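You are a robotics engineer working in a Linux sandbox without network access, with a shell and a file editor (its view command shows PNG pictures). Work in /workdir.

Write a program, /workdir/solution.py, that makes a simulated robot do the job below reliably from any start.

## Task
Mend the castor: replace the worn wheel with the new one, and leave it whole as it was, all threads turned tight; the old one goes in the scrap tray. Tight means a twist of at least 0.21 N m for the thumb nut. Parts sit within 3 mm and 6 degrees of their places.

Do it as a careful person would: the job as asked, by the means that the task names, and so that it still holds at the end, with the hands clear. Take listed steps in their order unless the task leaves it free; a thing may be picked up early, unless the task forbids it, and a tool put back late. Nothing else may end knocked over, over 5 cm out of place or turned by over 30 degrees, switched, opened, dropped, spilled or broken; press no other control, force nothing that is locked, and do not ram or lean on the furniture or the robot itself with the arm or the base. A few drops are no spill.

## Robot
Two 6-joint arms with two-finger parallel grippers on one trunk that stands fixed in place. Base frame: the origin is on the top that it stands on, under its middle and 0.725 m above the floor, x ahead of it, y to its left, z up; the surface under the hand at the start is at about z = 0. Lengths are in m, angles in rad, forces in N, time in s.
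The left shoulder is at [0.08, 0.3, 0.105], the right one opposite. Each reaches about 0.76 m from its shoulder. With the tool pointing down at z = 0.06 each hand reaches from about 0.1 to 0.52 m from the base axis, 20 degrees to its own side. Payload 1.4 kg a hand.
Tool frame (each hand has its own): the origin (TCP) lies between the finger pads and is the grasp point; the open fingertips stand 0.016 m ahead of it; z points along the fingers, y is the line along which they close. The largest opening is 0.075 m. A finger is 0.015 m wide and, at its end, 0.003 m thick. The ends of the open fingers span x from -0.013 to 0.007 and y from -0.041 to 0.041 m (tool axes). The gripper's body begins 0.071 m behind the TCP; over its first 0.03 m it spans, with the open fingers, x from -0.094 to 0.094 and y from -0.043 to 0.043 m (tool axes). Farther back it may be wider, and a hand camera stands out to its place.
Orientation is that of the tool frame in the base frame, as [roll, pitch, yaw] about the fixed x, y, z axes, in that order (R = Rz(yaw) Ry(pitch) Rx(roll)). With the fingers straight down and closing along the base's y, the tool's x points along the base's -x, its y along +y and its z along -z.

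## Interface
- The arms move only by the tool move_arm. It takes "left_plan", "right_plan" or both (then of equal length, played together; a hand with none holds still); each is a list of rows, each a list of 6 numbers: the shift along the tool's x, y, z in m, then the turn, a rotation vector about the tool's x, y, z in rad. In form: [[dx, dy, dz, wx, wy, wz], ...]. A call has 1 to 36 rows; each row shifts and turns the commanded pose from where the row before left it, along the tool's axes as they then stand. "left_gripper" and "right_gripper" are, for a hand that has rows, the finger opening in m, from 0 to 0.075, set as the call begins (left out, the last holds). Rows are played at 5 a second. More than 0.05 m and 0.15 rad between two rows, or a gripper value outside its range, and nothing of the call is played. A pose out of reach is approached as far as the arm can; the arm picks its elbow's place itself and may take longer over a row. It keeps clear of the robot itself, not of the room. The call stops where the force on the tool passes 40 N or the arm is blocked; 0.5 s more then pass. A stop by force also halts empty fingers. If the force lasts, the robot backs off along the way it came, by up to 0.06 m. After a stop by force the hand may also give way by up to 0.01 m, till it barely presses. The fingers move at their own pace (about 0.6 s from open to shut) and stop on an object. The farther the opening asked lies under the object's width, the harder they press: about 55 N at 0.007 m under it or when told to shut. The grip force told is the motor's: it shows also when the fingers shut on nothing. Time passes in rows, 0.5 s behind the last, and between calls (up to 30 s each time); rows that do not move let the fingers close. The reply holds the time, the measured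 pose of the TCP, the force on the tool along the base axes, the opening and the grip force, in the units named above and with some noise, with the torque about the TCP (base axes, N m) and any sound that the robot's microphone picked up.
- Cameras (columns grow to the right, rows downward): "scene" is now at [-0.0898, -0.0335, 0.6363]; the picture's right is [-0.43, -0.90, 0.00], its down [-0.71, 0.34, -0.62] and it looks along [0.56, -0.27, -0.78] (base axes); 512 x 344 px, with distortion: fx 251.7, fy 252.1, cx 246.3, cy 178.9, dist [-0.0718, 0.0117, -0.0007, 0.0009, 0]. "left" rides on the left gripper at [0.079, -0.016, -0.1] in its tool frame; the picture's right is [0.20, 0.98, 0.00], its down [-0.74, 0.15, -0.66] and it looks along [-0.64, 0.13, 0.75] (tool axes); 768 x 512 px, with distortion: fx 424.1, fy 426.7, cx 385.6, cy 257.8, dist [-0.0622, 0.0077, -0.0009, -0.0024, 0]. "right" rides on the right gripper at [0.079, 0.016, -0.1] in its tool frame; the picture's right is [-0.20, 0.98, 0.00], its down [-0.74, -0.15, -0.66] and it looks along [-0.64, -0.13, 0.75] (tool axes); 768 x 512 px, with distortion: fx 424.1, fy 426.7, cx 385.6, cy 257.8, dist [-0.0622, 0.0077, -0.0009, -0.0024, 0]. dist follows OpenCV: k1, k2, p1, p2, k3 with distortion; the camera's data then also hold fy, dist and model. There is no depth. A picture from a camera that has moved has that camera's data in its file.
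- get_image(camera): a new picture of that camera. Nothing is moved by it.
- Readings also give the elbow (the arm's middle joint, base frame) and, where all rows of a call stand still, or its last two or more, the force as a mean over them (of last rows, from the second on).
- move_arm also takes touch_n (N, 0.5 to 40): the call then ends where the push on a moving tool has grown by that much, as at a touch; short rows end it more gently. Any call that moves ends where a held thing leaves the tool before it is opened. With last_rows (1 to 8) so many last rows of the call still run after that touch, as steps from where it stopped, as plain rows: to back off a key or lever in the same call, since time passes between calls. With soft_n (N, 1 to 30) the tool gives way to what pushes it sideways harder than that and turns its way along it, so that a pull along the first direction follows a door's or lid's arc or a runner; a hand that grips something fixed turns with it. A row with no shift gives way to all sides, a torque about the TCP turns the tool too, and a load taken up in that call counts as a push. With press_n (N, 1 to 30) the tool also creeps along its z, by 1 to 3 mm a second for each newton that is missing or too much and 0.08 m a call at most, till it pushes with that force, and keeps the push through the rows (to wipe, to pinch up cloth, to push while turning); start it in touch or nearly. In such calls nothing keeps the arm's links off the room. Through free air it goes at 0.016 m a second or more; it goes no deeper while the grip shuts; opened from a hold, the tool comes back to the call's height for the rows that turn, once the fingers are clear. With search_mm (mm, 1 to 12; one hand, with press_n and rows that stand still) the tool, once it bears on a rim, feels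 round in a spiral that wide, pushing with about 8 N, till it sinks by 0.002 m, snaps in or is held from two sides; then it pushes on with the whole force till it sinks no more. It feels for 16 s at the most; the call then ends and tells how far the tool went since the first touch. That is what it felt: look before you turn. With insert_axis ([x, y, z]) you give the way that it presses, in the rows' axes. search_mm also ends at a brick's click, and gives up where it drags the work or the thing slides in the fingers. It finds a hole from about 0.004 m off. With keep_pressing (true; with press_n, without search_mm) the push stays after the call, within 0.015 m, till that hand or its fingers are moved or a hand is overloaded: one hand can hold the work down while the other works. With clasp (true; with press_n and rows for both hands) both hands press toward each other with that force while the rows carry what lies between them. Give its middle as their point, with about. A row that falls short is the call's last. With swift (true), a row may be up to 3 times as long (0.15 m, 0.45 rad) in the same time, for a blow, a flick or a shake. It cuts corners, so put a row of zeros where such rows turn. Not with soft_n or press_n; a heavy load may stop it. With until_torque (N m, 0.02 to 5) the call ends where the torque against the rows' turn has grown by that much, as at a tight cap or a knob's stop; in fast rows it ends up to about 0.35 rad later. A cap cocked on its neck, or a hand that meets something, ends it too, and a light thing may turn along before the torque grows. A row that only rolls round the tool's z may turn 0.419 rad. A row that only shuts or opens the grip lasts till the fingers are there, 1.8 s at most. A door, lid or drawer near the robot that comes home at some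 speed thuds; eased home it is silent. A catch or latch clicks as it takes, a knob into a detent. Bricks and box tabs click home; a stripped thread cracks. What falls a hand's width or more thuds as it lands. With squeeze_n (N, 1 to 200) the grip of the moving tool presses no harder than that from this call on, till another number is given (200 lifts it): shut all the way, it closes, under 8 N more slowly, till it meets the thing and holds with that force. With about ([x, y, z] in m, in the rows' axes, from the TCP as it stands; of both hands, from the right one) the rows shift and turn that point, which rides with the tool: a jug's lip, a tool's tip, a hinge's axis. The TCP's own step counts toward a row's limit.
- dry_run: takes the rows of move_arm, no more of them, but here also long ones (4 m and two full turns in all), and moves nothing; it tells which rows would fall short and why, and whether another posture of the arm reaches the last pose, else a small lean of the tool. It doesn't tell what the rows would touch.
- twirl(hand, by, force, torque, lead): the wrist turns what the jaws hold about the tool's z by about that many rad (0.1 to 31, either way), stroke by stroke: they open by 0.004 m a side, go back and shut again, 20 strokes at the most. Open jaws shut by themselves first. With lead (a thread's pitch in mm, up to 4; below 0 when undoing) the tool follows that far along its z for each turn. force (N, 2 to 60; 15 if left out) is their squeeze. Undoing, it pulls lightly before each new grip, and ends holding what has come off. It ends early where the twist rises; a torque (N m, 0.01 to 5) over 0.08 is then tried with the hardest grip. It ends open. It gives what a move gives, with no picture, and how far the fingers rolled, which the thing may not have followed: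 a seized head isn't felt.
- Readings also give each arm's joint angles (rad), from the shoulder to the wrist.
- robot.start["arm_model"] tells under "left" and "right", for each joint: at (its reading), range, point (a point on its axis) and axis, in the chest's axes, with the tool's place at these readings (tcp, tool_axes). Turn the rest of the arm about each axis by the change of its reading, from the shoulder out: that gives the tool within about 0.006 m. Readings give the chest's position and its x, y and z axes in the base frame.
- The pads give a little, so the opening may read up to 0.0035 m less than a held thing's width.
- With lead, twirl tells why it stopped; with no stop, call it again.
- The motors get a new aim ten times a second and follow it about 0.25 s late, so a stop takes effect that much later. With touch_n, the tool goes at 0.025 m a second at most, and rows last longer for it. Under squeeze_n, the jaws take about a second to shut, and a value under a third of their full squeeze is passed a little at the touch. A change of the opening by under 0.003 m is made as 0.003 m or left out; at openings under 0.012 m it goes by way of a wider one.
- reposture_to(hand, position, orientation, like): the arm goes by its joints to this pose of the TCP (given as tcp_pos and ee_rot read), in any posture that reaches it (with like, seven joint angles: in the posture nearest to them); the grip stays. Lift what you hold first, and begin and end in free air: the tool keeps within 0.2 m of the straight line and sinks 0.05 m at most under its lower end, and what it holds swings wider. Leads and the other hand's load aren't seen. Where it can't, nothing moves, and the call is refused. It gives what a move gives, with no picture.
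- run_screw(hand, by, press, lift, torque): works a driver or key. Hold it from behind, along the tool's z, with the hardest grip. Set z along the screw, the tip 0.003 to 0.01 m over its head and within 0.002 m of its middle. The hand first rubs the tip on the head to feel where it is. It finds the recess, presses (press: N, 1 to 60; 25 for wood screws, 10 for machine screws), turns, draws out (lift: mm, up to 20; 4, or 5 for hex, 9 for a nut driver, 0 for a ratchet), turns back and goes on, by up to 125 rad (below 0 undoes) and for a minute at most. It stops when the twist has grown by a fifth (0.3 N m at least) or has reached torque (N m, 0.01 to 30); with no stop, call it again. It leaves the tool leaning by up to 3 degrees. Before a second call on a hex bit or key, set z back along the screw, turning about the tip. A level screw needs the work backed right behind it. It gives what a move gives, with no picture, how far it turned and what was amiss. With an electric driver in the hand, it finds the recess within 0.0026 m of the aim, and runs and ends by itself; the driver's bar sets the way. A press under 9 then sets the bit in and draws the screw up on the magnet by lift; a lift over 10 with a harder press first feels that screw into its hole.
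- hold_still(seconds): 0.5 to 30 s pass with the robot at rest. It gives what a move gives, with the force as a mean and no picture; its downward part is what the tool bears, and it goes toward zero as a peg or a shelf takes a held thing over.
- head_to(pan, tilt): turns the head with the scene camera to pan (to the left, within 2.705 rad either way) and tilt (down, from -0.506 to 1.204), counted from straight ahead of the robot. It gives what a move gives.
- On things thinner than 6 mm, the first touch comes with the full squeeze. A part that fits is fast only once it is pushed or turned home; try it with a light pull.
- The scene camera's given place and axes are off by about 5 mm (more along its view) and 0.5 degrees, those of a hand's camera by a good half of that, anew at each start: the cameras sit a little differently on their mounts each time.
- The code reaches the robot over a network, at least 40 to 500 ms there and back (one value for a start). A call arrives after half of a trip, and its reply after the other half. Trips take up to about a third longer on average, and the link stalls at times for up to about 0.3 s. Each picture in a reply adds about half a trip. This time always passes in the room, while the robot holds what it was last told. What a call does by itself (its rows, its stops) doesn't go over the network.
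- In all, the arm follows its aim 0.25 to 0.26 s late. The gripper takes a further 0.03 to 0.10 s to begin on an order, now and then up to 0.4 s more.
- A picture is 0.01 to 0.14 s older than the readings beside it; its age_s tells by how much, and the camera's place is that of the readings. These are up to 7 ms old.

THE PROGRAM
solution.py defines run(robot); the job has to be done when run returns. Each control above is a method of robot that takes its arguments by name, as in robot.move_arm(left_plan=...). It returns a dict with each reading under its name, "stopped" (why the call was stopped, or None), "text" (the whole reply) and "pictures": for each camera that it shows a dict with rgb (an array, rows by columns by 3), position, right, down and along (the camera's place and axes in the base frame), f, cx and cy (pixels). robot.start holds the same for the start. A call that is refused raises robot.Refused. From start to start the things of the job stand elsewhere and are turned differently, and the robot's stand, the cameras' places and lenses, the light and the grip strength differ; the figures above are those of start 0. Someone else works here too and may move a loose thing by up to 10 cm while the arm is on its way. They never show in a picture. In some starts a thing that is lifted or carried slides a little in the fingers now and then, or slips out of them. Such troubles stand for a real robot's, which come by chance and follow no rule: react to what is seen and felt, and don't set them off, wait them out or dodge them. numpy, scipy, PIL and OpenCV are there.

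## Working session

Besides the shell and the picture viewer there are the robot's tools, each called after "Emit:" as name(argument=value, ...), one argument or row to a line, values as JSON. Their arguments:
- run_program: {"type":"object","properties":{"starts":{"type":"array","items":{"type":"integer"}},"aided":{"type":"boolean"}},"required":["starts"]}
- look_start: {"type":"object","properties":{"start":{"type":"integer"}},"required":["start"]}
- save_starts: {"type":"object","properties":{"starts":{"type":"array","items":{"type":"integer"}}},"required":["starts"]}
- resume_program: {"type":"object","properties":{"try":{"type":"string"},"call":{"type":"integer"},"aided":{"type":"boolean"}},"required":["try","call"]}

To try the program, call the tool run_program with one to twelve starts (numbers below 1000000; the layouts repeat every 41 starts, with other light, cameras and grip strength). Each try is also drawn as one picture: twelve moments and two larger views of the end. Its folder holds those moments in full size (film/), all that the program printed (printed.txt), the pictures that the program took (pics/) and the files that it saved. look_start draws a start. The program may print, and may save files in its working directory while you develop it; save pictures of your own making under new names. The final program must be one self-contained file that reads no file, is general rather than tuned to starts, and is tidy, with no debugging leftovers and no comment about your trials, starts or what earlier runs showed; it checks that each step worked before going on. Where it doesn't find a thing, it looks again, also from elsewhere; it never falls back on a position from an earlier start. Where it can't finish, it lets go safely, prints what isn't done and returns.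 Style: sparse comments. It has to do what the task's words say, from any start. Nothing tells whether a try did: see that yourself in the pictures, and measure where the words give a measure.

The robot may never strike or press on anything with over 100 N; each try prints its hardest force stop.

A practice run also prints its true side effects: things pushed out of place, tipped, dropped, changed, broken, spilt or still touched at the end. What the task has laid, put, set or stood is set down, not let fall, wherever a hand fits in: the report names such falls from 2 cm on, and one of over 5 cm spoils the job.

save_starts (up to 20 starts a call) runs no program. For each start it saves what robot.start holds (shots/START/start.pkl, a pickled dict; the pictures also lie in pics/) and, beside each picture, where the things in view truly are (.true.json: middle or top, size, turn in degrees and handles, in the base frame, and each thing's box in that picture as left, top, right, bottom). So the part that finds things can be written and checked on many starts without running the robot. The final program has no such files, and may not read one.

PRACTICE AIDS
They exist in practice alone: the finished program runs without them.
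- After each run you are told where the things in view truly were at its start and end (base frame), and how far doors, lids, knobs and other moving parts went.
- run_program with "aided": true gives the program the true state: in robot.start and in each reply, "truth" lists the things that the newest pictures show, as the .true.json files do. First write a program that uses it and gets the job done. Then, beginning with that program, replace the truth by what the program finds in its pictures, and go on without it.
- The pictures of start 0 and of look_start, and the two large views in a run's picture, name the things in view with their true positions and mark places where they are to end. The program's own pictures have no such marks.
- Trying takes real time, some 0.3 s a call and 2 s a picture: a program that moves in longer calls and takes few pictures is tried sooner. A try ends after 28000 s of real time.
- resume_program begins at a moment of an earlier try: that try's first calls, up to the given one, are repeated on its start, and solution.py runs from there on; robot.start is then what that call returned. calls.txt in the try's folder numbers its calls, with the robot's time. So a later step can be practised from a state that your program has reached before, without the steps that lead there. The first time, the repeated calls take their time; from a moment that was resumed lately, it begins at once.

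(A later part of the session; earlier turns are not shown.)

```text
truly, at the end (base frame, m): new wheel middle [0.3, 0.086, 0.059], turned 14.0 degrees; side plate middle [0.3, 0.041, 0.099], turned -91.0 degrees; thumb nut middle [0.3, -0.002, 0.111], turned -12.0 degrees; thumb nut middle [0.3, 0.086, 0.111], turned 103.0 degrees; yellow axle cap middle [0.3, 0.086, 0.126], turned -90.0 degrees; worn wheel middle [0.312, -0.251, 0.035], turned -137.0 degrees; scrap tray top [0.31, -0.25, 0.013], turned -90.0 degrees; scrap tray middle [0.31, -0.25, 0.023], turned -90.0 degrees; ginger sweet carton back flap middle [0.365, -0.545, 0.215], turned to 106.0 degrees (shut 0.0, open 108.0); repair board middle [0.32, 0.085, 0.005], turned -90.0 degrees; ginger sweet carton left flap middle [0.274, -0.68, 0.216], turned to 100.0 degrees (shut 0.0, open 108.0); castor fork in its holder middle [0.3, 0.023, 0.068], turned -90.0 degrees; castor leaflet middle [0.574, 0.189, 0.133], turned -85.0 degrees; ginger sweet carton middle [0.365, -0.68, 0.125], turned 0.0 degrees; ginger sweet carton right flap middle [0.454, -0.68, 0.216], turned to 98.0 degrees (shut 0.0, open 108.0)
truly, parts that move: ginger sweet carton back flap turns from 0 (shut) to 108 (open) degrees: 106 at the start, 106 to 106 on the way, 106 at the end; ginger sweet carton right flap turns from 0 (shut) to 108 (open) degrees: 98 at the start, 98 to 98 on the way, 98 at the end; ginger sweet carton left flap turns from 0 (shut) to 108 (open) degrees: 100 at the start, 100 to 100 on the way, 100 at the end
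(left hand): the torque grew by the amount asked; the commanded pose is now the measured one []
   ! stopped in row 6 (left hand): the torque grew by the amount asked; the commanded pose is now the measured one []
  lift None -> [ -0.4   0.  146.8] F [-3.7  3.9 -3.5]
L86 l t1120 sc 0.76/657 inn [-0.1 -0.9  0.7] 0.2 tcp [ -0.6  -0.9 147.5]
  proud axle nut 0.0 0.82/55
     truth thumb nut [  0. -89. 111.] -12.0 0
     truth thumb nut [  0.  -1. 111.] 103.0 0
STEP 11 fit cap t1120 real 1039 cpu 86
SAVED s11 1120.1
PLAN cap left lean 6.0 at [-65.1  95.4   8.4] yaw 60.0
L87 l t1126 sc 0.84/182 inn [-1.  -1.1  0.4] 0.3 tcp [-67.7  93.6  52.7]
  loc   cap 0.94/43 at [-64.7  94.6   8. ] tilt [ 0.4 -0.1] hd 27.5
L88 l t1129 sc 0.83/106 inn [-0.4  0.2 -0.1] 0.1 tcp [-67.2  93.7  31.9]
  loc   cap 0.93/43 at [-64.7  94.2   8.3] tilt [0.2 0.1] hd 27.3
L89 l t1132 sc 0.83/90 inn [0.2 0.2 0.6] 0.1 tcp [-66.6  93.3  26. ]
  loc   cap 0.91/42 at [-65.   94.1   8.4] tilt [0.1 0. ] hd 27.8
  picked gap 17.1 off [ 1.2  0.2 17.9]
L90 l t1135 sc 0.81/90 inn [ 0.  -0.2 -0.1] 0.1 tcp [-65.5  93.4  26.3] | cap 0.91/22 off [ 0.6  0.1 17.4] at [-64.5  94.    8.9] tilt [-0.4  0. ]
  lift None -> [-65.8  93.7  27.4] F [-0.7  0.2 -2.9]
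L91 l t1143 sc 0.76/658 inn [0.3 0.2 0. ] 0.2 tcp [ -1.5   1.  160.6] | cap 0.89/21 off [ 0.6  0.1 17.6] at [ -0.6   0.5 143. ] tilt [ 0.3 -0.7]
  lower True -> [  0.2   0.2 131.1] F [ 1.6 -1.4  2.1]
L92 l t1149 sc 0.76/636 inn [-0.2 -0.3  0.1] 0.2 tcp [ -1.    0.5 148.8] | cap 0.84/20 off [ 0.7  0.  17.7] at [ -0.1  -0.1 131.1] tilt [ 0.5 -0.6]
  lower True -> [ -0.1   0.3 123.1] F [ 2.5 -3.   1.8]
  lower True -> [  0.   -0.1 119.6] F [ 3.6 -3.3  4. ]
   ! None ['heard: snap']
  lower False -> [ -0.2  -0.5 118. ] F [ 1.4 -3.1  9.7]
  lift None -> [ -2.3  -0.8 160.5] F [-3.9  4.5 -2.8]
L93 l t1167 sc 0.76/680 inn [0.6 1.2 0. ] 0.2 tcp [ -1.7   0.3 160.5]
  proud cap 0.0 0.84/39
     truth yellow axle cap [  0.   0. 126.] -90.0 0
STEP 12 check worn wheel t1167 real 1079 cpu 90
SAVED s12 1167.3
L94 r t1174 sc 0.86/131 inn [ 1.8 -0.6  0.6] 0.4 tcp [   5.  -341.9  180.8]
  loc   worn wheel 0.86/484 at [  40.3 -334.7   10.7] tilt [0.2 0.3] hd 10.6
L95 r t1176 sc 0.85/130 inn [ 0.9 -0.6  0.2] 0.4 tcp [   6.  -340.3  180. ]
  loc   scrap tray 0.93/86 at [  40.9 -334.3    5. ] tilt [0.2 0.6] hd 95.4
     truth new wheel [ 0.  0. 59.] 14.0 0
     truth worn wheel [  12. -337.   35.] -137.0 0
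The castor has its new wheel, and the worn one is in the scrap tray.

start 48: the program ran to its end; ended at 1436 s after 731 calls; force stops 0; side effects: none; picture: runs/029_start48/film.png
truly, at the start (base frame, m): new wheel middle [0.242, 0.383, 0.031], turned -77.0 degrees; side plate middle [0.3, 0.041, 0.099], turned -90.0 degrees; thumb nut middle [0.3, -0.003, 0.111], turned -90.0 degrees; thumb nut middle [0.3, 0.085, 0.111], turned -90.0 degrees; yellow axle cap middle [0.3, 0.085, 0.126], turned -90.0 degrees; worn wheel middle [0.3, 0.085, 0.059], turned -90.0 degrees; scrap tray top [0.31, -0.25, 0.013], turned -90.0 degrees; scrap tray middle [0.31, -0.25, 0.023], turned -90.0 degrees; repair board middle [0.32, 0.085, 0.005], turned -90.0 degrees; castor leaflet middle [0.564, 0.076, 0.133], turned -91.0 degrees; castor fork in its holder middle [0.3, 0.022, 0.068], turned -90.0 degrees; ginger sweet carton middle [0.365, -0.68, 0.125], turned 0.0 degrees; ginger sweet bag middle [0.364, -0.682, 0.132], turned 0.0 degrees; ginger sweet carton left flap middle [0.274, -0.68, 0.216], turned to 100.0 degrees (shut 0.0, open 108.0); mackerel tin middle [0.67, -0.65, 0.115], turned -10.0 degrees
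truly, at the end (base frame, m): new wheel middle [0.3, 0.086, 0.059], turned 158.0 degrees; side plate middle [0.3, 0.042, 0.099], turned -91.0 degrees; thumb nut middle [0.3, -0.003, 0.111], turned -11.0 degrees; thumb nut middle [0.3, 0.085, 0.111], turned 95.0 degrees; yellow axle cap middle [0.3, 0.085, 0.126], turned -95.0 degrees; worn wheel middle [0.311, -0.25, 0.035], turned -137.0 degrees; scrap tray top [0.31, -0.25, 0.013], turned -90.0 degrees; scrap tray middle [0.31, -0.25, 0.023], turned -90.0 degrees; ginger sweet carton back flap middle [0.365, -0.545, 0.215], turned to 106.0 degrees (shut 0.0, open 108.0); repair board middle [0.32, 0.085, 0.005], turned -90.0 degrees; ginger sweet carton left flap middle [0.274, -0.68, 0.216], turned to 100.0 degrees (shut 0.0, open 108.0); ginger sweet bag middle [0.364, -0.682, 0.132], turned 0.0 degrees; ginger sweet carton middle [0.365, -0.68, 0.125], turned 0.0 degrees; castor fork in its holder middle [0.3, 0.023, 0.068], turned -90.0 degrees; ginger sweet carton right flap middle [0.454, -0.68, 0.216], turned to 98.0 degrees (shut 0.0, open 108.0); castor leaflet middle [0.564, 0.076, 0.133], turned -91.0 degrees
truly, parts that move: ginger sweet carton left flap turns from 0 (shut) to 108 (open) degrees: 100 at the start, 100 to 100 on the way, 100 at the end; ginger sweet carton back flap turns from 0 (shut) to 108 (open) degrees: 106 at the start, 106 to 106 on the way, 106 at the end; ginger sweet carton right flap turns from 0 (shut) to 108 (open) degrees: 98 at the start, 98 to 98 on the way, 98 at the end
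t hand): the torque grew by the amount asked; the commanded pose is now the measured one []
   ! stopped in row 12 (left hand): the torque grew by the amount asked; the commanded pose is now the measured one []
  lift None -> [ -0.8  -0.4 146. ] F [-4.4  4.1 -2.6]
L85 l t1357 sc 0.71/615 inn [ 0.9 -0.6  0.8] 0.3 tcp [  0.1  -1.  146.8]
  proud axle nut 0.1 0.85/56
     truth thumb nut [  0. -89. 111.] -11.0 0
     truth thumb nut [  0.  -1. 111.] 95.0 0
STEP 11 fit cap t1357 real 1143 cpu 89
SAVED s11 1357.3
PLAN cap left lean 6.0 at [-73.7 101.4   8. ] yaw 60.0
L86 l t1365 sc 0.82/149 inn [-0.5 -1.   0.5] 0.2 tcp [-77.   98.5  52.4]
  loc   cap 0.96/44 at [-73.4 100.9   8.3] tilt [0.5 0. ] hd 26.8
L87 l t1368 sc 0.83/92 inn [-0.1 -0.5  0.9] 0.2 tcp [-76.   99.   32.9]
  loc   cap 0.82/38 at [-73.6 100.3   8.6] tilt [ 0.4 -0.5] hd 26.2
L88 l t1373 sc 0.82/69 inn [-0.4  0.2  0.1] 0.1 tcp [-75.9  99.4  26.3]
  loc   cap 0.84/39 at [-73.4 100.7   8. ] tilt [ 0.6 -0.6] hd 26.5
  picked gap 17.1 off [ 0.4 -1.2 17.8]
L89 l t1376 sc 0.84/70 inn [ 0.  -0.1  0.3] 0.1 tcp [-75.1 100.8  26. ] | cap 0.94/22 off [ 0.2  0.2 17.6] at [-73.9 101.9   8.5] tilt [ 1.  -0.4]
  lift None -> [-74.2 101.2  27.4] F [-0.6  0.  -2.3]
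L90 l t1386 sc 0.71/590 inn [ 0.4  0.5 -0.3] 0.3 tcp [ -1.    2.3 158.7] | cap 0.90/21 off [ 0.1  0.2 17.6] at [  0.7   1.3 141.2] tilt [ 0.  -0.5]
  lower True -> [  0.2  -0.4 131.6] F [ 2.7 -2.   2.4]
L91 l t1394 sc 0.72/585 inn [0.6 0.5 0.2] 0.1 tcp [ -0.9   1.1 149.3] | cap 0.90/21 off [ 0.   0.2 17.6] at [  0.8   0.  131.7] tilt [-0.2 -0.2]
  lower True -> [  0.2  -0.2 122.7] F [ 4.  -2.9  2.1]
  lower True -> [  0.2  -0.6 119.5] F [ 2.8 -2.3  3.5]
  lower False -> [  0.5  -0.2 118.2] F [ 2.7 -2.3  9.4]
   ! None ['heard: snap']
  lift None -> [ -0.3  -0.1 160.4] F [-2.1  2.2 -2.1]
L92 l t1418 sc 0.72/609 inn [-0.1  0.   0.2] 0.1 tcp [ -0.4  -0.1 160.6]
  proud cap 0.0 0.89/41
     truth yellow axle cap [  0.  -1. 126.] -95.0 0
STEP 12 check worn wheel t1418 real 1190 cpu 93
SAVED s12 1417.6
L93 r t1426 sc 0.52/99 inn [ 1.9 -1.7 -1.9] 0.8 tcp [ -36.9 -347.7  177.4]
  loc   worn wheel 0.88/477 at [  10.2 -338.2    7.4] tilt [0.4 0.2] hd 13.8
L94 r t1429 sc 0.79/177 inn [0.2 1.2 1.2] 0.4 tcp [ -38.8 -344.   179.6]
  loc   scrap tray 0.95/92 at [  12.7 -336.1   -1.7] tilt [0.1 0.7] hd 89.4
     truth new wheel [ 0.  0. 59.] 158.0 0
     truth worn wheel [  11. -336.   35.] -137.0 0
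The castor has its new wheel, and the worn one is in the scrap tray.

start 51: the program ran to its end; ended at 1125 s after 694 calls; force stops 0; side effects: none; picture: runs/029_start51/film.png
truly, at the start (base frame, m): new wheel middle [0.223, 0.202, 0.031], turned -165.0 degrees; side plate middle [0.3, -0.059, 0.099], turned -90.0 degrees; thumb nut middle [0.3, -0.103, 0.111], turned -90.0 degrees; thumb nut middle [0.3, -0.015, 0.111], turned -90.0 degrees; yellow axle cap middle [0.3, -0.015, 0.126], turned -90.0 degrees; worn wheel middle [0.3, -0.015, 0.059], turned -90.0 degrees; scrap tray top [0.31, -0.35, 0.013], turned -90.0 degrees; scrap tray middle [0.31, -0.35, 0.023], turned -90.0 degrees; castor fork in its holder middle [0.3, -0.078, 0.068], turned -90.0 degrees; repair board middle [0.32, -0.015, 0.005], turned -90.0 degrees; castor leaflet middle [0.594, 0.011, 0.133], turned -97.0 degrees; ginger sweet carton back flap middle [0.365, -0.645, 0.215], turned to 106.0 degrees (shut 0.0, open 108.0)
truly, at the end (base frame, m): new wheel middle [0.3, -0.015, 0.059], turned 112.0 degrees; side plate middle [0.3, -0.06, 0.099], turned -90.0 degrees; thumb nut middle [0.3, -0.103, 0.111], turned 28.0 degrees; thumb nut middle [0.3, -0.015, 0.111], turned -18.0 degrees; yellow axle cap middle [0.3, -0.015, 0.126], turned -117.0 degrees; worn wheel middle [0.308, -0.351, 0.035], turned -153.0 degrees; scrap tray top [0.31, -0.35, 0.013], turned -90.0 degrees; scrap tray middle [0.31, -0.35, 0.023], turned -90.0 degrees; castor fork in its holder middle [0.3, -0.078, 0.068], turned -90.0 degrees; ginger sweet carton back flap middle [0.365, -0.645, 0.215], turned to 106.0 degrees (shut 0.0, open 108.0); repair board middle [0.32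, -0.015, 0.005], turned -90.0 degrees; yut throwing stick middle [0.43, 0.682, 0.046], turned -90.0 degrees; yut throwing stick middle [0.43, 0.714, 0.046], turned -90.0 degrees
truly, parts that move: ginger sweet carton back flap turns from 0 (shut) to 108 (open) degrees: 106 at the start, 106 to 106 on the way, 106 at the end; ginger sweet carton left flap turns from 0 (shut) to 108 (open) degrees: 100 at the start, 100 to 100 on the way, 100 at the end
w by the amount asked; the commanded pose is now the measured one []
   ! stopped in row 4 (right hand): the torque grew by the amount asked; the commanded pose is now the measured one []
  lift None -> [  0.7   0.7 143.7] F [-0.7 -1.5 -1.9]
L83 r t1072 sc 0.77/496 inn [ 0.8 -0.4 -0.3] 0.2 tcp [  1.6   0.4 143.4]
  proud axle nut 0.0 0.81/53
     truth thumb nut [  0. -88. 111.] 28.0 0
     truth thumb nut [  0.   0. 111.] -19.0 0
STEP 11 fit cap t1072 real 983 cpu 91
SAVED s11 1072.4
PLAN cap right lean 9.0 at [-128.3  -80.1    0.5] yaw 0.0
L84 r t1078 sc 0.64/116 inn [ 0.6 -0.8  0.8] 0.2 tcp [-127.3  -84.9   45. ]
  loc   cap 0.89/41 at [-127.4  -79.3   -1. ] tilt [ 0.1 -0.1] hd 28.4
L85 r t1081 sc 0.65/93 inn [ 0.4 -1.3 -2.4] 0.2 tcp [-126.8  -83.9   21.4]
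  loc   cap 0.90/41 at [-128.2  -80.5   -2.4] tilt [-0.2 -0.2] hd 36.7
L86 r t1084 sc 0.66/83 inn [1.6 0.8 2.1] 0.3 tcp [-127.9  -82.7   17. ]
  loc   cap 0.93/43 at [-126.   -78.6   -1.3] tilt [-0.2 -0.4] hd 36.8
  picked gap 17.2 off [ 0.5 -0.8 18.6]
L87 r t1086 sc 0.60/81 inn [-1.1 -0.4 -0.4] 0.2 tcp [-129.   -80.9   16.8] | cap 0.88/21 off [ 0.6 -0.3 18.5] at [-127.7  -78.8   -1.5] tilt [-0.1 -0.3]
  lift None -> [-126.9  -79.3   17.5] F [ 0.9 -0.3 -1.8]
L88 r t1093 sc 0.79/471 inn [-1.6  1.   0.5] 0.2 tcp [ -4.8  -1.1 160.8] | cap 0.88/21 off [ 0.5 -0.1 18.6] at [ -3.1   0.8 142.4] tilt [-0.3 -0.5]
  lower True -> [  0.7  -0.3 129.7] F [ 0.3  0.5 -0.2]
L89 r t1098 sc 0.78/443 inn [-0.2  0.4 -0.3] 0.1 tcp [ -1.1  -1.6 147.9] | cap 0.92/22 off [ 0.5 -0.2 18.6] at [  0.5   0.  129.4] tilt [0.4 0.5]
  lower True -> [  0.5   0.4 122.6] F [2.9 3.4 1.5]
  lower True -> [  0.9   0.2 118.7] F [3.5 6.  3. ]
  lower False -> [  0.6   0.7 117.5] F [ 2.8  3.4 10. ]
   ! None ['heard: snap']
  lift None -> [  0.    0.3 159.6] F [-3.4 -3.5 -4.3]
L90 r t1114 sc 0.80/460 inn [ 0.3 -0.2  0.5] 0.1 tcp [  0.3   0.1 160. ]
  proud cap 0.0 0.89/41
     truth yellow axle cap [  0.   0. 126.] -117.0 0
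STEP 12 check worn wheel t1114 real 1020 cpu 95
SAVED s12 1114.5
L91 r t1119 sc 0.55/62 inn [-0.9  0.1 -0.8] 0.5 tcp [ -24.7 -332.2  179.6]
  loc   worn wheel 0.83/467 at [   1.4 -337.3   11.7] tilt [0.9 0.9] hd -4.8
L92 r t1121 sc 0.62/69 inn [0.8 1.  0.5] 0.3 tcp [ -21.6 -329.8  180.9]
  loc   scrap tray 0.94/95 at [   5.1 -334.     4. ] tilt [0.9 1.1] hd 89.6
     truth new wheel [ 0.  0. 59.] 112.0 0
     truth worn wheel [   8. -336.   35.] -153.0 0
The castor has its new wheel, and the worn one is in the scrap tray.

start 55: the program ran to its end; ended at 1358 s after 721 calls; force stops 0; side effects: none; picture: runs/029_start55/film.png
truly, at the start (base frame, m): new wheel middle [0.198, 0.448, 0.031], turned -26.0 degrees; side plate middle [0.25, -0.009, 0.099], turned -90.0 degrees; thumb nut middle [0.25, -0.053, 0.111], turned -90.0 degrees; thumb nut middle [0.25, 0.035, 0.111], turned -90.0 degrees; yellow axle cap middle [0.25, 0.035, 0.126], turned -90.0 degrees; worn wheel middle [0.25, 0.035, 0.059], turned -90.0 degrees; scrap tray top [0.26, -0.3, 0.013], turned -90.0 degrees; scrap tray middle [0.26, -0.3, 0.023], turned -90.0 degrees; castor leaflet middle [0.524, -0.067, 0.133], turned -93.0 degrees; castor fork in its holder middle [0.25, -0.028, 0.068], turned -90.0 degrees; repair board middle [0.27, 0.035, 0.005], turned -90.0 degrees; yut throwing stick middle [0.38, 0.732, 0.046], turned -90.0 degrees
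truly, at the end (base frame, m): new wheel middle [0.251, 0.036, 0.059], turned 173.0 degrees; side plate middle [0.25, -0.009, 0.099], turned -90.0 degrees; thumb nut middle [0.25, -0.053, 0.111], turned -112.0 degrees; thumb nut middle [0.25, 0.035, 0.111], turned 39.0 degrees; yellow axle cap middle [0.25, 0.035, 0.126], turned -86.0 degrees; worn wheel middle [0.262, -0.301, 0.035], turned -152.0 degrees; scrap tray top [0.26, -0.3, 0.013], turned -90.0 degrees; scrap tray middle [0.26, -0.3, 0.023], turned -90.0 degrees; ginger sweet carton back flap middle [0.315, -0.595, 0.215], turned to 106.0 degrees (shut 0.0, open 108.0); castor fork in its holder middle [0.25, -0.027, 0.068], turned -90.0 degrees; repair board middle [0.27, 0.035, 0.005], turned -90.0 degrees; ginger sweet bag middle [0.314, -0.732, 0.132], turned 0.0 degrees; ginger sweet carton middle [0.315, -0.73, 0.125], turned 0.0 degrees; castor leaflet middle [0.524, -0.067, 0.133], turned -93.0 degrees; ginger sweet carton right flap middle [0.404, -0.73, 0.216], turned to 98.0 degrees (shut 0.0, open 108.0); yut throwing stick middle [0.38, 0.732, 0.046], turned -90.0 degrees
truly, parts that move: ginger sweet carton back flap turns from 0 (shut) to 108 (open) degrees: 106 at the start, 106 to 106 on the way, 106 at the end; ginger sweet carton left flap turns from 0 (shut) to 108 (open) degrees: 100 at the start, 100 to 100 on the way, 100 at the end; ginger sweet carton right flap turns from 0 (shut) to 108 (open) degrees: 98 at the start, 98 to 98 on the way, 98 at the end
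 in row 11 (left hand): the torque grew by the amount asked; the commanded pose is now the measured one []
   ! stopped in row 11 (left hand): the torque grew by the amount asked; the commanded pose is now the measured one []
  lift None -> [  0.2  -0.1 146.4] F [-1.8  3.1 -3.3]
L84 l t1286 sc 0.76/591 inn [1.1 0.5 0.1] 0.4 tcp [  1.3   0.5 146.4]
  proud axle nut 0.1 0.86/57
     truth thumb nut [  0. -89. 111.] -112.0 0
     truth thumb nut [  0.  -1. 111.] 39.0 0
STEP 11 fit cap t1286 real 1106 cpu 89
SAVED s11 1285.6
PLAN cap left lean 6.0 at [-16.8 120.    7.7] yaw 30.0
L85 l t1292 sc 0.44/66 inn [0. 0. 0.] 0.0 tcp [-19.9 119.7  51.6]
  loc   cap 0.93/43 at [-16.6 121.1   6.6] tilt [ 0.1 -0.3] hd -14.5
L86 l t1296 sc 0.64/50 inn [-1.4 -2.8  0.6] 0.2 tcp [-20.9 117.8  31.7]
  loc   cap 0.88/41 at [-18.2 117.6   6.9] tilt [ 0.  -0.3] hd -14.8
L87 l t1300 sc 0.71/37 inn [0. 0. 0.] 0.0 tcp [-20.6 118.1  23.6]
  loc   cap 0.93/43 at [-19.4 116.9   7.6] tilt [-0.2  0. ] hd -8.7
  picked gap 17.0 off [ 2.3 -1.2 15.9]
L88 l t1303 sc 0.56/35 inn [0. 0. 0.] 0.0 tcp [-18.7 117.7  23.7] | cap 0.88/21 off [ 2.  -0.1 14.4] at [-19.1 117.9   9.2] tilt [ 0.9 -1. ]
  lift None -> [-19.1 117.2  28.2] F [ 0.1  1.1 -2.6]
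L89 l t1311 sc 0.74/580 inn [0.7 0.4 0.2] 0.2 tcp [  0.6   0.8 157.1] | cap 0.80/19 off [ 1.9  0.  14.4] at [  0.6   1.  142.5] tilt [-0.1 -0.4]
  lower True -> [  0.3   0.3 131.9] F [ 2.5 -2.9  1.6]
L90 l t1318 sc 0.74/553 inn [-0.1  0.2 -0.1] 0.1 tcp [  0.3   0.5 146.4] | cap 0.79/19 off [ 1.9  0.  14.4] at [  0.3   0.6 131.8] tilt [-0.1 -0.3]
  lower True -> [  0.2   0.5 123.5] F [ 1.  -1.6  1.9]
  lower True -> [ -0.4   0.4 120.9] F [ 2.2 -3.2  5.2]
   ! None ['heard: snap']
  lower False -> [ -0.3   0.5 119.1] F [ 2.1 -3.2 12.5]
  lift None -> [  0.2  -0.4 160.1] F [-1.4  2.7 -3. ]
L91 l t1342 sc 0.73/587 inn [-0.3  0.   0.4] 0.1 tcp [ -0.2  -0.4 160.5]
  proud cap 0.0 0.86/40
     truth yellow axle cap [  0.  -1. 126.] -86.0 0
STEP 12 check worn wheel t1342 real 1152 cpu 93
SAVED s12 1342.1
L92 r t1350 sc 0.61/73 inn [ 1.8  0.3 -0.9] 0.4 tcp [ -18.3 -337.5  177.2]
  loc   worn wheel 0.84/467 at [  12.1 -338.6    8.6] tilt [0.8 0.6] hd -2.1
L93 r t1353 sc 0.74/89 inn [ 0.9 -0.4 -0.2] 0.3 tcp [ -18.  -338.4  178.6]
  loc   scrap tray 0.93/87 at [  15.2 -337.7   -1.3] tilt [0.6 0.9] hd 90.1
     truth new wheel [ 1.  0. 59.] 173.0 0
     truth worn wheel [  12. -337.   35.] -152.0 0
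The castor has its new wheel, and the worn one is in the scrap tray.

start 58: the program ran to its end; ended at 1163 s after 752 calls; force stops 0; side effects: none; picture: runs/029_start58/film.png
truly, at the start (base frame, m): new wheel middle [0.305, 0.372, 0.031], turned 41.0 degrees; side plate middle [0.3, -0.109, 0.099], turned -90.0 degrees; thumb nut middle [0.3, -0.153, 0.111], turned -90.0 degrees; thumb nut middle [0.3, -0.065, 0.111], turned -90.0 degrees; yellow axle cap middle [0.3, -0.065, 0.126], turned -90.0 degrees; worn wheel middle [0.3, -0.065, 0.059], turned -90.0 degrees; scrap tray top [0.31, -0.4, 0.013], turned -90.0 degrees; scrap tray middle [0.31, -0.4, 0.023], turned -90.0 degrees; castor fork in its holder middle [0.3, -0.128, 0.068], turned -90.0 degrees; repair board middle [0.32, -0.065, 0.005], turned -90.0 degrees; castor leaflet middle [0.585, -0.03, 0.133], turned -81.0 degrees; yut throwing stick middle [0.43, 0.632, 0.046], turned -90.0 degrees; yut throwing stick middle [0.43, 0.664, 0.046], turned -90.0 degrees; game tray middle [0.43, 0.68, 0.05], turned -180.0 degrees; yut throwing stick middle [0.43, 0.696, 0.046], turned -90.0 degrees; ginger sweet carton back flap middle [0.365, -0.695, 0.215], turned to 106.0 degrees (shut 0.0, open 108.0)
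truly, at the end (base frame, m): new wheel middle [0.3, -0.065, 0.059], turned -34.0 degrees; side plate middle [0.3, -0.109, 0.099], turned -90.0 degrees; thumb nut middle [0.3, -0.153, 0.111], turned 35.0 degrees; thumb nut middle [0.3, -0.065, 0.111], turned 48.0 degrees; yellow axle cap middle [0.3, -0.065, 0.126], turned -119.0 degrees; worn wheel middle [0.313, -0.399, 0.035], turned -157.0 degrees; scrap tray top [0.31, -0.4, 0.013], turned -90.0 degrees; scrap tray middle [0.31, -0.4, 0.023], turned -90.0 degrees; castor fork in its holder middle [0.3, -0.128, 0.068], turned -90.0 degrees; repair board middle [0.32, -0.065, 0.005], turned -90.0 degrees; ginger sweet carton back flap middle [0.365, -0.695, 0.215], turned to 106.0 degrees (shut 0.0, open 108.0); yut throwing stick middle [0.43, 0.632, 0.046], turned -90.0 degrees; yut throwing stick middle [0.43, 0.664, 0.046], turned -90.0 degrees; game tray middle [0.43, 0.68, 0.05], turned -180.0 degrees; yut throwing stick middle [0.43, 0.696, 0.046], turned -90.0 degrees
truly, parts that move: ginger sweet carton back flap turns from 0 (shut) to 108 (open) degrees: 106 at the start, 106 to 106 on the way, 106 at the end; ginger sweet carton left flap turns from 0 (shut) to 108 (open) degrees: 100 at the start, 100 to 100 on the way, 100 at the end
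nd): the torque grew by the amount asked; the commanded pose is now the measured one []
   ! stopped in row 11 (right hand): the torque grew by the amount asked; the commanded pose is now the measured one []
  lift None -> [ -0.5  -0.9 145.7] F [ 0.4  0.5 -0.7]
L90 r t1108 sc 0.74/480 inn [-0.2  0.2 -0.4] 0.1 tcp [ -0.7  -0.7 145.3]
  proud axle nut -0.5 0.72/48
     truth thumb nut [  0. -88. 111.] 35.0 0
     truth thumb nut [  0.   0. 111.] 48.0 0
STEP 11 fit cap t1108 real 1045 cpu 85
SAVED s11 1108.3
PLAN cap right lean 12.0 at [-126.2  -40.5   -0.2] yaw 0.0
L91 r t1114 sc 0.55/106 inn [-0.2  0.  -0.8] 0.1 tcp [-126.4  -43.5   43. ]
  loc   cap 0.91/42 at [-127.1  -39.    -1.6] tilt [0.3 0.1] hd 31.9
L92 r t1116 sc 0.56/82 inn [ 0.5 -0.5  0. ] 0.1 tcp [-127.7  -42.9   23.3]
  loc   cap 0.88/41 at [-127.3  -38.3   -1. ] tilt [0.2 0. ] hd 31.9
L93 r t1119 sc 0.53/66 inn [-0.1  0.5 -0.3] 0.1 tcp [-127.7  -40.9   16.4]
  loc   cap 0.91/42 at [-127.6  -39.2   -1.2] tilt [0.6 0.2] hd 31.9
  picked gap 16.8 off [ 2.2  0.4 17.3]
L94 r t1122 sc 0.49/65 inn [0. 0. 0.] 0.0 tcp [-128.   -40.7   16.2] | cap 0.95/22 off [ 2.1 -0.1 17.2] at [-127.1  -39.3   -1.1] tilt [0.1 0.3]
  lift None -> [-126.4  -40.8   19.1] F [ 0.8 -0.1 -0.8]
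L95 r t1129 sc 0.78/443 inn [ 0.2 -0.3  0.1] 0.1 tcp [ -1.3  -1.6 159.7] | cap 0.95/22 off [ 2.2 -0.1 17.2] at [ -0.2  -0.7 142.4] tilt [0.  0.3]
  lower True -> [ -0.2  -0.8 131.1] F [3.  2.  1.2]
L96 r t1134 sc 0.78/424 inn [0.1 0.1 0.1] 0.1 tcp [ -1.2  -1.5 148.5] | cap 0.88/20 off [ 2.2 -0.1 17.2] at [ -0.1  -0.6 131.2] tilt [0.3 0.6]
  lower True -> [  0.    0.3 123.6] F [2.7 2.9 2.3]
  lower True -> [  0.2   0.4 119.6] F [2.6 3.4 2.4]
  lower False -> [  1.   -0.6 118.4] F [1.3 2.4 8.8]
   ! None ['heard: snap']
  lift None -> [  0.9  -3.  159.5] F [-3.2 -2.  -2.6]
L97 r t1152 sc 0.78/445 inn [-0.3  0.3  0.3] 0.1 tcp [  0.6  -2.7 159.7]
  proud cap 0.1 0.95/44
     truth yellow axle cap [  0.   0. 126.] -119.0 0
STEP 12 check worn wheel t1152 real 1083 cpu 89
SAVED s12 1151.5
L98 r t1157 sc 0.98/67 inn [0.5 0.3 0.2] 0.1 tcp [ -31.1 -316.3  181.6]
  loc   worn wheel 0.85/463 at [  11.6 -333.    12.2] tilt [0.3 0.3] hd -21.9
L99 r t1159 sc 0.97/69 inn [0.4 0.7 0. ] 0.2 tcp [ -31.6 -316.4  181.6]
  loc   scrap tray 0.91/94 at [  13.2 -336.4    3.4] tilt [-0.4  0.2] hd 90.0
     truth new wheel [ 0.  0. 59.] -34.0 0
     truth worn wheel [  13. -334.   35.] -157.0 0
The castor has its new wheel, and the worn one is in the scrap tray.

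start 59: the program ran to its end; ended at 1335 s after 813 calls; force stops 0; side effects: none; picture: runs/029_start59/film.png
truly, at the start (base frame, m): new wheel middle [0.231, 0.458, 0.028], turned 0.0 degrees; side plate middle [0.3, -0.059, 0.099], turned -90.0 degrees; thumb nut middle [0.3, -0.103, 0.111], turned -90.0 degrees; thumb nut middle [0.3, -0.015, 0.111], turned -90.0 degrees; yellow axle cap middle [0.3, -0.015, 0.126], turned -90.0 degrees; worn wheel middle [0.3, -0.015, 0.059], turned -90.0 degrees; scrap tray top [0.31, -0.35, 0.013], turned -90.0 degrees; scrap tray middle [0.31, -0.35, 0.023], turned -90.0 degrees; castor fork in its holder middle [0.3, -0.078, 0.068], turned -90.0 degrees; repair board middle [0.32, -0.015, 0.005], turned -90.0 degrees; castor leaflet middle [0.594, -0.03, 0.133], turned -98.0 degrees; ginger sweet carton back flap middle [0.365, -0.645, 0.215], turned to 106.0 degrees (shut 0.0, open 108.0); yut throwing stick middle [0.43, 0.682, 0.046], turned -90.0 degrees; yut throwing stick middle [0.43, 0.714, 0.046], turned -90.0 degrees; game tray middle [0.43, 0.73, 0.05], turned -180.0 degrees
truly, at the end (base frame, m): new wheel middle [0.3, -0.015, 0.059], turned -95.0 degrees; side plate middle [0.299, -0.059, 0.099], turned -90.0 degrees; thumb nut middle [0.3, -0.103, 0.111], turned 42.0 degrees; thumb nut middle [0.3, -0.015, 0.111], turned 38.0 degrees; yellow axle cap middle [0.3, -0.015, 0.126], turned -104.0 degrees; worn wheel middle [0.311, -0.352, 0.035], turned -151.0 degrees; scrap tray top [0.31, -0.35, 0.013], turned -90.0 degrees; scrap tray middle [0.31, -0.35, 0.023], turned -90.0 degrees; castor fork in its holder middle [0.3, -0.078, 0.068], turned -90.0 degrees; ginger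 sweet carton back flap middle [0.365, -0.645, 0.215], turned to 106.0 degrees (shut 0.0, open 108.0); repair board middle [0.32, -0.015, 0.005], turned -90.0 degrees; yut throwing stick middle [0.43, 0.682, 0.046], turned -90.0 degrees; ginger sweet carton left flap middle [0.274, -0.78, 0.216], turned to 100.0 degrees (shut 0.0, open 108.0); yut throwing stick middle [0.43, 0.714, 0.046], turned -90.0 degrees
truly, parts that move: ginger sweet carton back flap turns from 0 (shut) to 108 (open) degrees: 106 at the start, 106 to 106 on the way, 106 at the end; ginger sweet carton left flap turns from 0 (shut) to 108 (open) degrees: 100 at the start, 100 to 100 on the way, 100 at the end
6] 0.1 tcp [  1.   -0.7 144.5]
  proud axle nut 0.1 0.71/47
     truth thumb nut [  0. -88. 111.] 42.0 0
     truth thumb nut [  0.   0. 111.] 38.0 0
STEP 11 fit cap t1250 real 1102 cpu 86
SAVED s11 1249.9
PLAN cap right lean 12.0 at [-126.7  -39.3   -1.3] yaw 0.0
L94 r t1256 sc 0.50/106 inn [0. 0. 0.] 0.0 tcp [-127.4  -41.9   43. ]
  loc   cap NOT FOUND
  search   cap 0.89/19 at [-135.8   16.6   -1.2] tilt [0.1 0.1] hd 89.9
  lift None -> [-126.7  -41.3   67.3] F [ 0.   0.8 -0.5]
PLAN cap left lean 12.0 at [-135.8   16.6   -1.2] yaw 0.0
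L95 l t1271 sc 0.74/150 inn [ 0.9  0.7 -1.3] 0.1 tcp [-136.1   18.4   42.6]
  loc   cap 0.86/40 at [-136.5   13.    -1.4] tilt [0.3 0.1] hd 89.8
L96 l t1275 sc 0.68/81 inn [ 0.5 -0.2 -0.6] 0.1 tcp [-136.4   15.1   21.2]
  loc   cap 0.85/39 at [-136.8   12.6   -0.9] tilt [0.2 0.3] hd 87.8
L97 l t1277 sc 0.68/76 inn [ 0.8 -0.2  0.6] 0.1 tcp [-136.6   14.4   18.1]
  loc   cap 0.85/39 at [-137.    12.3   -0.9] tilt [0.3 0.6] hd 84.7
  picked gap 17.2 off [ 3.  -0.9 19.1]
L98 l t1280 sc 0.69/84 inn [ 0.2 -0.2 -0.1] 0.0 tcp [-136.2   13.5   18.2] | cap 0.92/24 off [ 2.9  0.2 18.9] at [-135.7   12.4   -0.8] tilt [0.  0.9]
  lift None -> [-134.7   10.3   18.8] F [ 0.7 -0.6 -2.4]
L99 l t1288 sc 0.69/556 inn [1.  1.1 0. ] 0.6 tcp [  0.1   1.2 161.2] | cap 0.89/23 off [ 2.9  0.1 19. ] at [  0.7   0.5 142.1] tilt [ 0.4 -0.2]
  lower True -> [ -0.1  -0.1 131.4] F [ 2.1 -2.1  2. ]
L100 l t1294 sc 0.70/544 inn [0.2 0.3 0. ] 0.0 tcp [ -0.5   1.  150.6] | cap 0.91/23 off [ 2.8  0.2 19. ] at [  0.3   0.2 131.5] tilt [0.2 0.2]
  lower True -> [  0.2  -0.1 125.7] F [ 3.3 -4.2  6.1]
  lower True -> [  0.9  -1.1 119.9] F [ 3.7 -3.9  0.9]
   ! None ['heard: snap']
  lower False -> [  1.2  -1.  116.5] F [ 2.7 -2.3 10.6]
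  lift None -> [  1.6  -2.8 161.4] F [-3.6  5.7 -3.1]
L101 l t1319 sc 0.69/547 inn [0.  0.3 0.4] 0.1 tcp [  1.6  -2.5 161.8]
  proud cap 0.2 0.85/39
     truth yellow axle cap [  0.   0. 126.] -104.0 0
STEP 12 check worn wheel t1319 real 1157 cpu 92
SAVED s12 1319.2
L102 r t1327 sc 0.78/91 inn [-0.8  3.6  2.3] 0.5 tcp [ -32.2 -326.1  181.9]
  loc   worn wheel 0.82/447 at [  13.5 -335.3   13.1] tilt [0.1 1.1] hd -8.6
L103 r t1329 sc 0.87/102 inn [ 0.7 -1.8 -1.4] 0.5 tcp [ -28.9 -331.2  177.6]
  loc   scrap tray 0.84/92 at [  13.3 -334.9    4.1] tilt [-1.5  1.2] hd -179.8
     truth new wheel [ 0.  0. 59.] -95.0 0
     truth worn wheel [  11. -337.   35.] -151.0 0
The castor has its new wheel, and the worn one is in the scrap tray.

start 62: the program ran to its end; ended at 1083 s after 738 calls; force stops 0; side effects: none; picture: runs/029_start62/film.png
truly, at the start (base frame, m): new wheel middle [0.196, 0.38, 0.029], turned -113.0 degrees; side plate middle [0.3, 0.041, 0.099], turned -90.0 degrees; thumb nut middle [0.3, -0.003, 0.111], turned -90.0 degrees; thumb nut middle [0.3, 0.085, 0.111], turned -90.0 degrees; yellow axle cap middle [0.3, 0.085, 0.126], turned -90.0 degrees; worn wheel middle [0.3, 0.085, 0.059], turned -90.0 degrees; scrap tray top [0.31, -0.25, 0.013], turned -90.0 degrees; scrap tray middle [0.31, -0.25, 0.023], turned -90.0 degrees; repair board middle [0.32, 0.085, 0.005], turned -90.0 degrees; castor leaflet middle [0.573, 0.058, 0.133], turned -93.0 degrees; castor fork in its holder middle [0.3, 0.022, 0.068], turned -90.0 degrees; ginger sweet carton middle [0.365, -0.68, 0.125], turned 0.0 degrees; mackerel tin middle [0.67, -0.65, 0.115], turned -10.0 degrees
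truly, at the end (base frame, m): new wheel middle [0.3, 0.086, 0.059], turned 76.0 degrees; side plate middle [0.299, 0.041, 0.099], turned -90.0 degrees; thumb nut middle [0.3, -0.003, 0.111], turned 41.0 degrees; thumb nut middle [0.3, 0.085, 0.111], turned -83.0 degrees; yellow axle cap middle [0.3, 0.085, 0.126], turned -92.0 degrees; worn wheel middle [0.311, -0.251, 0.035], turned -137.0 degrees; scrap tray top [0.31, -0.25, 0.013], turned -90.0 degrees; scrap tray middle [0.31, -0.25, 0.023], turned -90.0 degrees; ginger sweet carton back flap middle [0.365, -0.545, 0.215], turned to 106.0 degrees (shut 0.0, open 108.0); repair board middle [0.32, 0.085, 0.005], turned -90.0 degrees; ginger sweet carton left flap middle [0.274, -0.68, 0.216], turned to 100.0 degrees (shut 0.0, open 108.0); ginger sweet bag middle [0.364, -0.682, 0.132], turned 0.0 degrees; ginger sweet carton middle [0.365, -0.68, 0.125], turned 0.0 degrees; castor fork in its holder middle [0.3, 0.023, 0.068], turned -90.0 degrees
truly, parts that move: ginger sweet carton back flap turns from 0 (shut) to 108 (open) degrees: 106 at the start, 106 to 106 on the way, 106 at the end; ginger sweet carton right flap turns from 0 (shut) to 108 (open) degrees: 98 at the start, 98 to 98 on the way, 98 at the end; ginger sweet carton left flap turns from 0 (shut) to 108 (open) degrees: 100 at the start, 100 to 100 on the way, 100 at the end
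 11 (left hand): the torque grew by the amount asked; the commanded pose is now the measured one []
   ! stopped in row 11 (left hand): the torque grew by the amount asked; the commanded pose is now the measured one []
  lift None -> [ -0.9  -0.4 146.5] F [-2.7  2.5 -1.8]
L85 l t1029 sc 0.70/586 inn [1.4 0.6 0.2] 0.4 tcp [  0.5   0.2 146.6]
  proud axle nut 0.1 0.85/56
     truth thumb nut [  0. -89. 111.] 41.0 0
     truth thumb nut [  0.  -1. 111.] -83.0 0
STEP 11 fit cap t1029 real 971 cpu 88
SAVED s11 1028.9
PLAN cap left lean 6.0 at [-72.5 101.9   7.3] yaw 60.0
L86 l t1035 sc 0.83/138 inn [-0.1 -0.7  0.7] 0.2 tcp [-75.4  98.7  52.2]
  loc   cap 0.95/44 at [-72.3 102.    7.9] tilt [0.5 0. ] hd 25.6
L87 l t1037 sc 0.84/91 inn [ 0.1 -0.4  0.6] 0.1 tcp [-75.2 100.1  33.9]
  loc   cap 0.94/43 at [-72.5 101.6   8.5] tilt [0.4 0. ] hd 25.6
L88 l t1039 sc 0.85/69 inn [-0.1  0.   0. ] 0.1 tcp [-73.8 101.   25.7]
  loc   cap 0.94/43 at [-72.6 101.4   8.4] tilt [0.4 0.2] hd 25.4
  picked gap 17.1 off [ 0.5 -0.2 17.3]
L89 l t1042 sc 0.84/68 inn [0.  0.1 0.1] 0.1 tcp [-73.7 101.1  25.8] | cap 0.87/21 off [ 0.5 -0.1 17.2] at [-72.6 101.6   8.7] tilt [0.5 0. ]
  lift None -> [-72.9 101.3  28.1] F [ 1.2 -0.4 -2.1]
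L90 l t1049 sc 0.70/564 inn [ 0.9  0.4 -0.1] 0.2 tcp [ -0.6   1.7 160.1] | cap 0.73/17 off [ 0.3  0.  17.2] at [  0.5   0.8 142.9] tilt [ 0.2 -0.4]
  lower True -> [  0.4   0.1 131.8] F [ 0.9 -0.3  2.2]
L91 l t1054 sc 0.70/546 inn [-0.6 -0.3  0.2] 0.1 tcp [ -1.2   0.6 149.2] | cap 0.84/20 off [ 0.2  0.  17.1] at [ -0.1  -0.3 132.1] tilt [-0.2 -0.1]
  lower True -> [ -0.2   0.  123.5] F [ 0.6 -1.2  1.1]
  lower True -> [  0.5  -0.3 119.9] F [ 1.6 -1.5  2.8]
   ! None ['heard: snap']
  lower False -> [  0.5   0.  118.3] F [ 1.3 -2.3  8.8]
  lift None -> [ -0.2   0.9 157.9] F [-2.2  2.4 -1.6]
L92 l t1070 sc 0.71/600 inn [0.5 0.6 0.3] 0.1 tcp [  0.3   1.5 158.1]
  proud cap -0.1 0.89/41
     truth yellow axle cap [  0.  -1. 126.] -92.0 0
STEP 12 check worn wheel t1070 real 1008 cpu 92
SAVED s12 1070.2
L93 r t1077 sc 0.57/97 inn [ 2.1 -1.9 -1.3] 0.7 tcp [ -22.2 -348.4  177.6]
  loc   worn wheel 0.90/513 at [   5.4 -338.9    8.5] tilt [0.3 0.1] hd 11.9
L94 r t1079 sc 0.55/103 inn [ 0.5 -3.1 -0.9] 0.8 tcp [ -23.7 -346.9  178.7]
  loc   scrap tray 0.97/91 at [   5.2 -339.1    1. ] tilt [ 0.1 -0.2] hd 89.0
     truth new wheel [ 0.  0. 59.] 76.0 0
     truth worn wheel [  11. -337.   35.] -137.0 0
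The castor has its new wheel, and the worn one is in the scrap tray.

start 72: the program ran to its end; ended at 1554 s after 988 calls; force stops 0; side effects: none; picture: runs/029_start72/film.png
truly, at the start (base frame, m): new wheel middle [0.28, 0.358, 0.028], turned -105.0 degrees; side plate middle [0.3, -0.159, 0.099], turned -90.0 degrees; thumb nut middle [0.3, -0.203, 0.111], turned -90.0 degrees; thumb nut middle [0.3, -0.115, 0.111], turned -90.0 degrees; yellow axle cap middle [0.3, -0.115, 0.126], turned -90.0 degrees; worn wheel middle [0.3, -0.115, 0.059], turned -90.0 degrees; castor fork in its holder middle [0.3, -0.178, 0.068], turned -90.0 degrees; scrap tray middle [0.31, -0.45, 0.023], turned -90.0 degrees; repair board middle [0.32, -0.115, 0.005], turned -90.0 degrees; castor leaflet middle [0.58, -0.083, 0.133], turned -82.0 degrees; yut throwing stick middle [0.43, 0.582, 0.046], turned -90.0 degrees; yut throwing stick middle [0.43, 0.614, 0.046], turned -90.0 degrees; game tray middle [0.43, 0.63, 0.05], turned -180.0 degrees; yut throwing stick middle [0.43, 0.646, 0.046], turned -90.0 degrees; yut throwing stick middle [0.43, 0.678, 0.046], turned -90.0 degrees; new year envelope middle [0.65, 0.65, 0.036], its own corners [[0.597, 0.564, 0.035], [0.687, 0.556, 0.035], [0.703, 0.736, 0.035], [0.613, 0.744, 0.035]], 100% lying open
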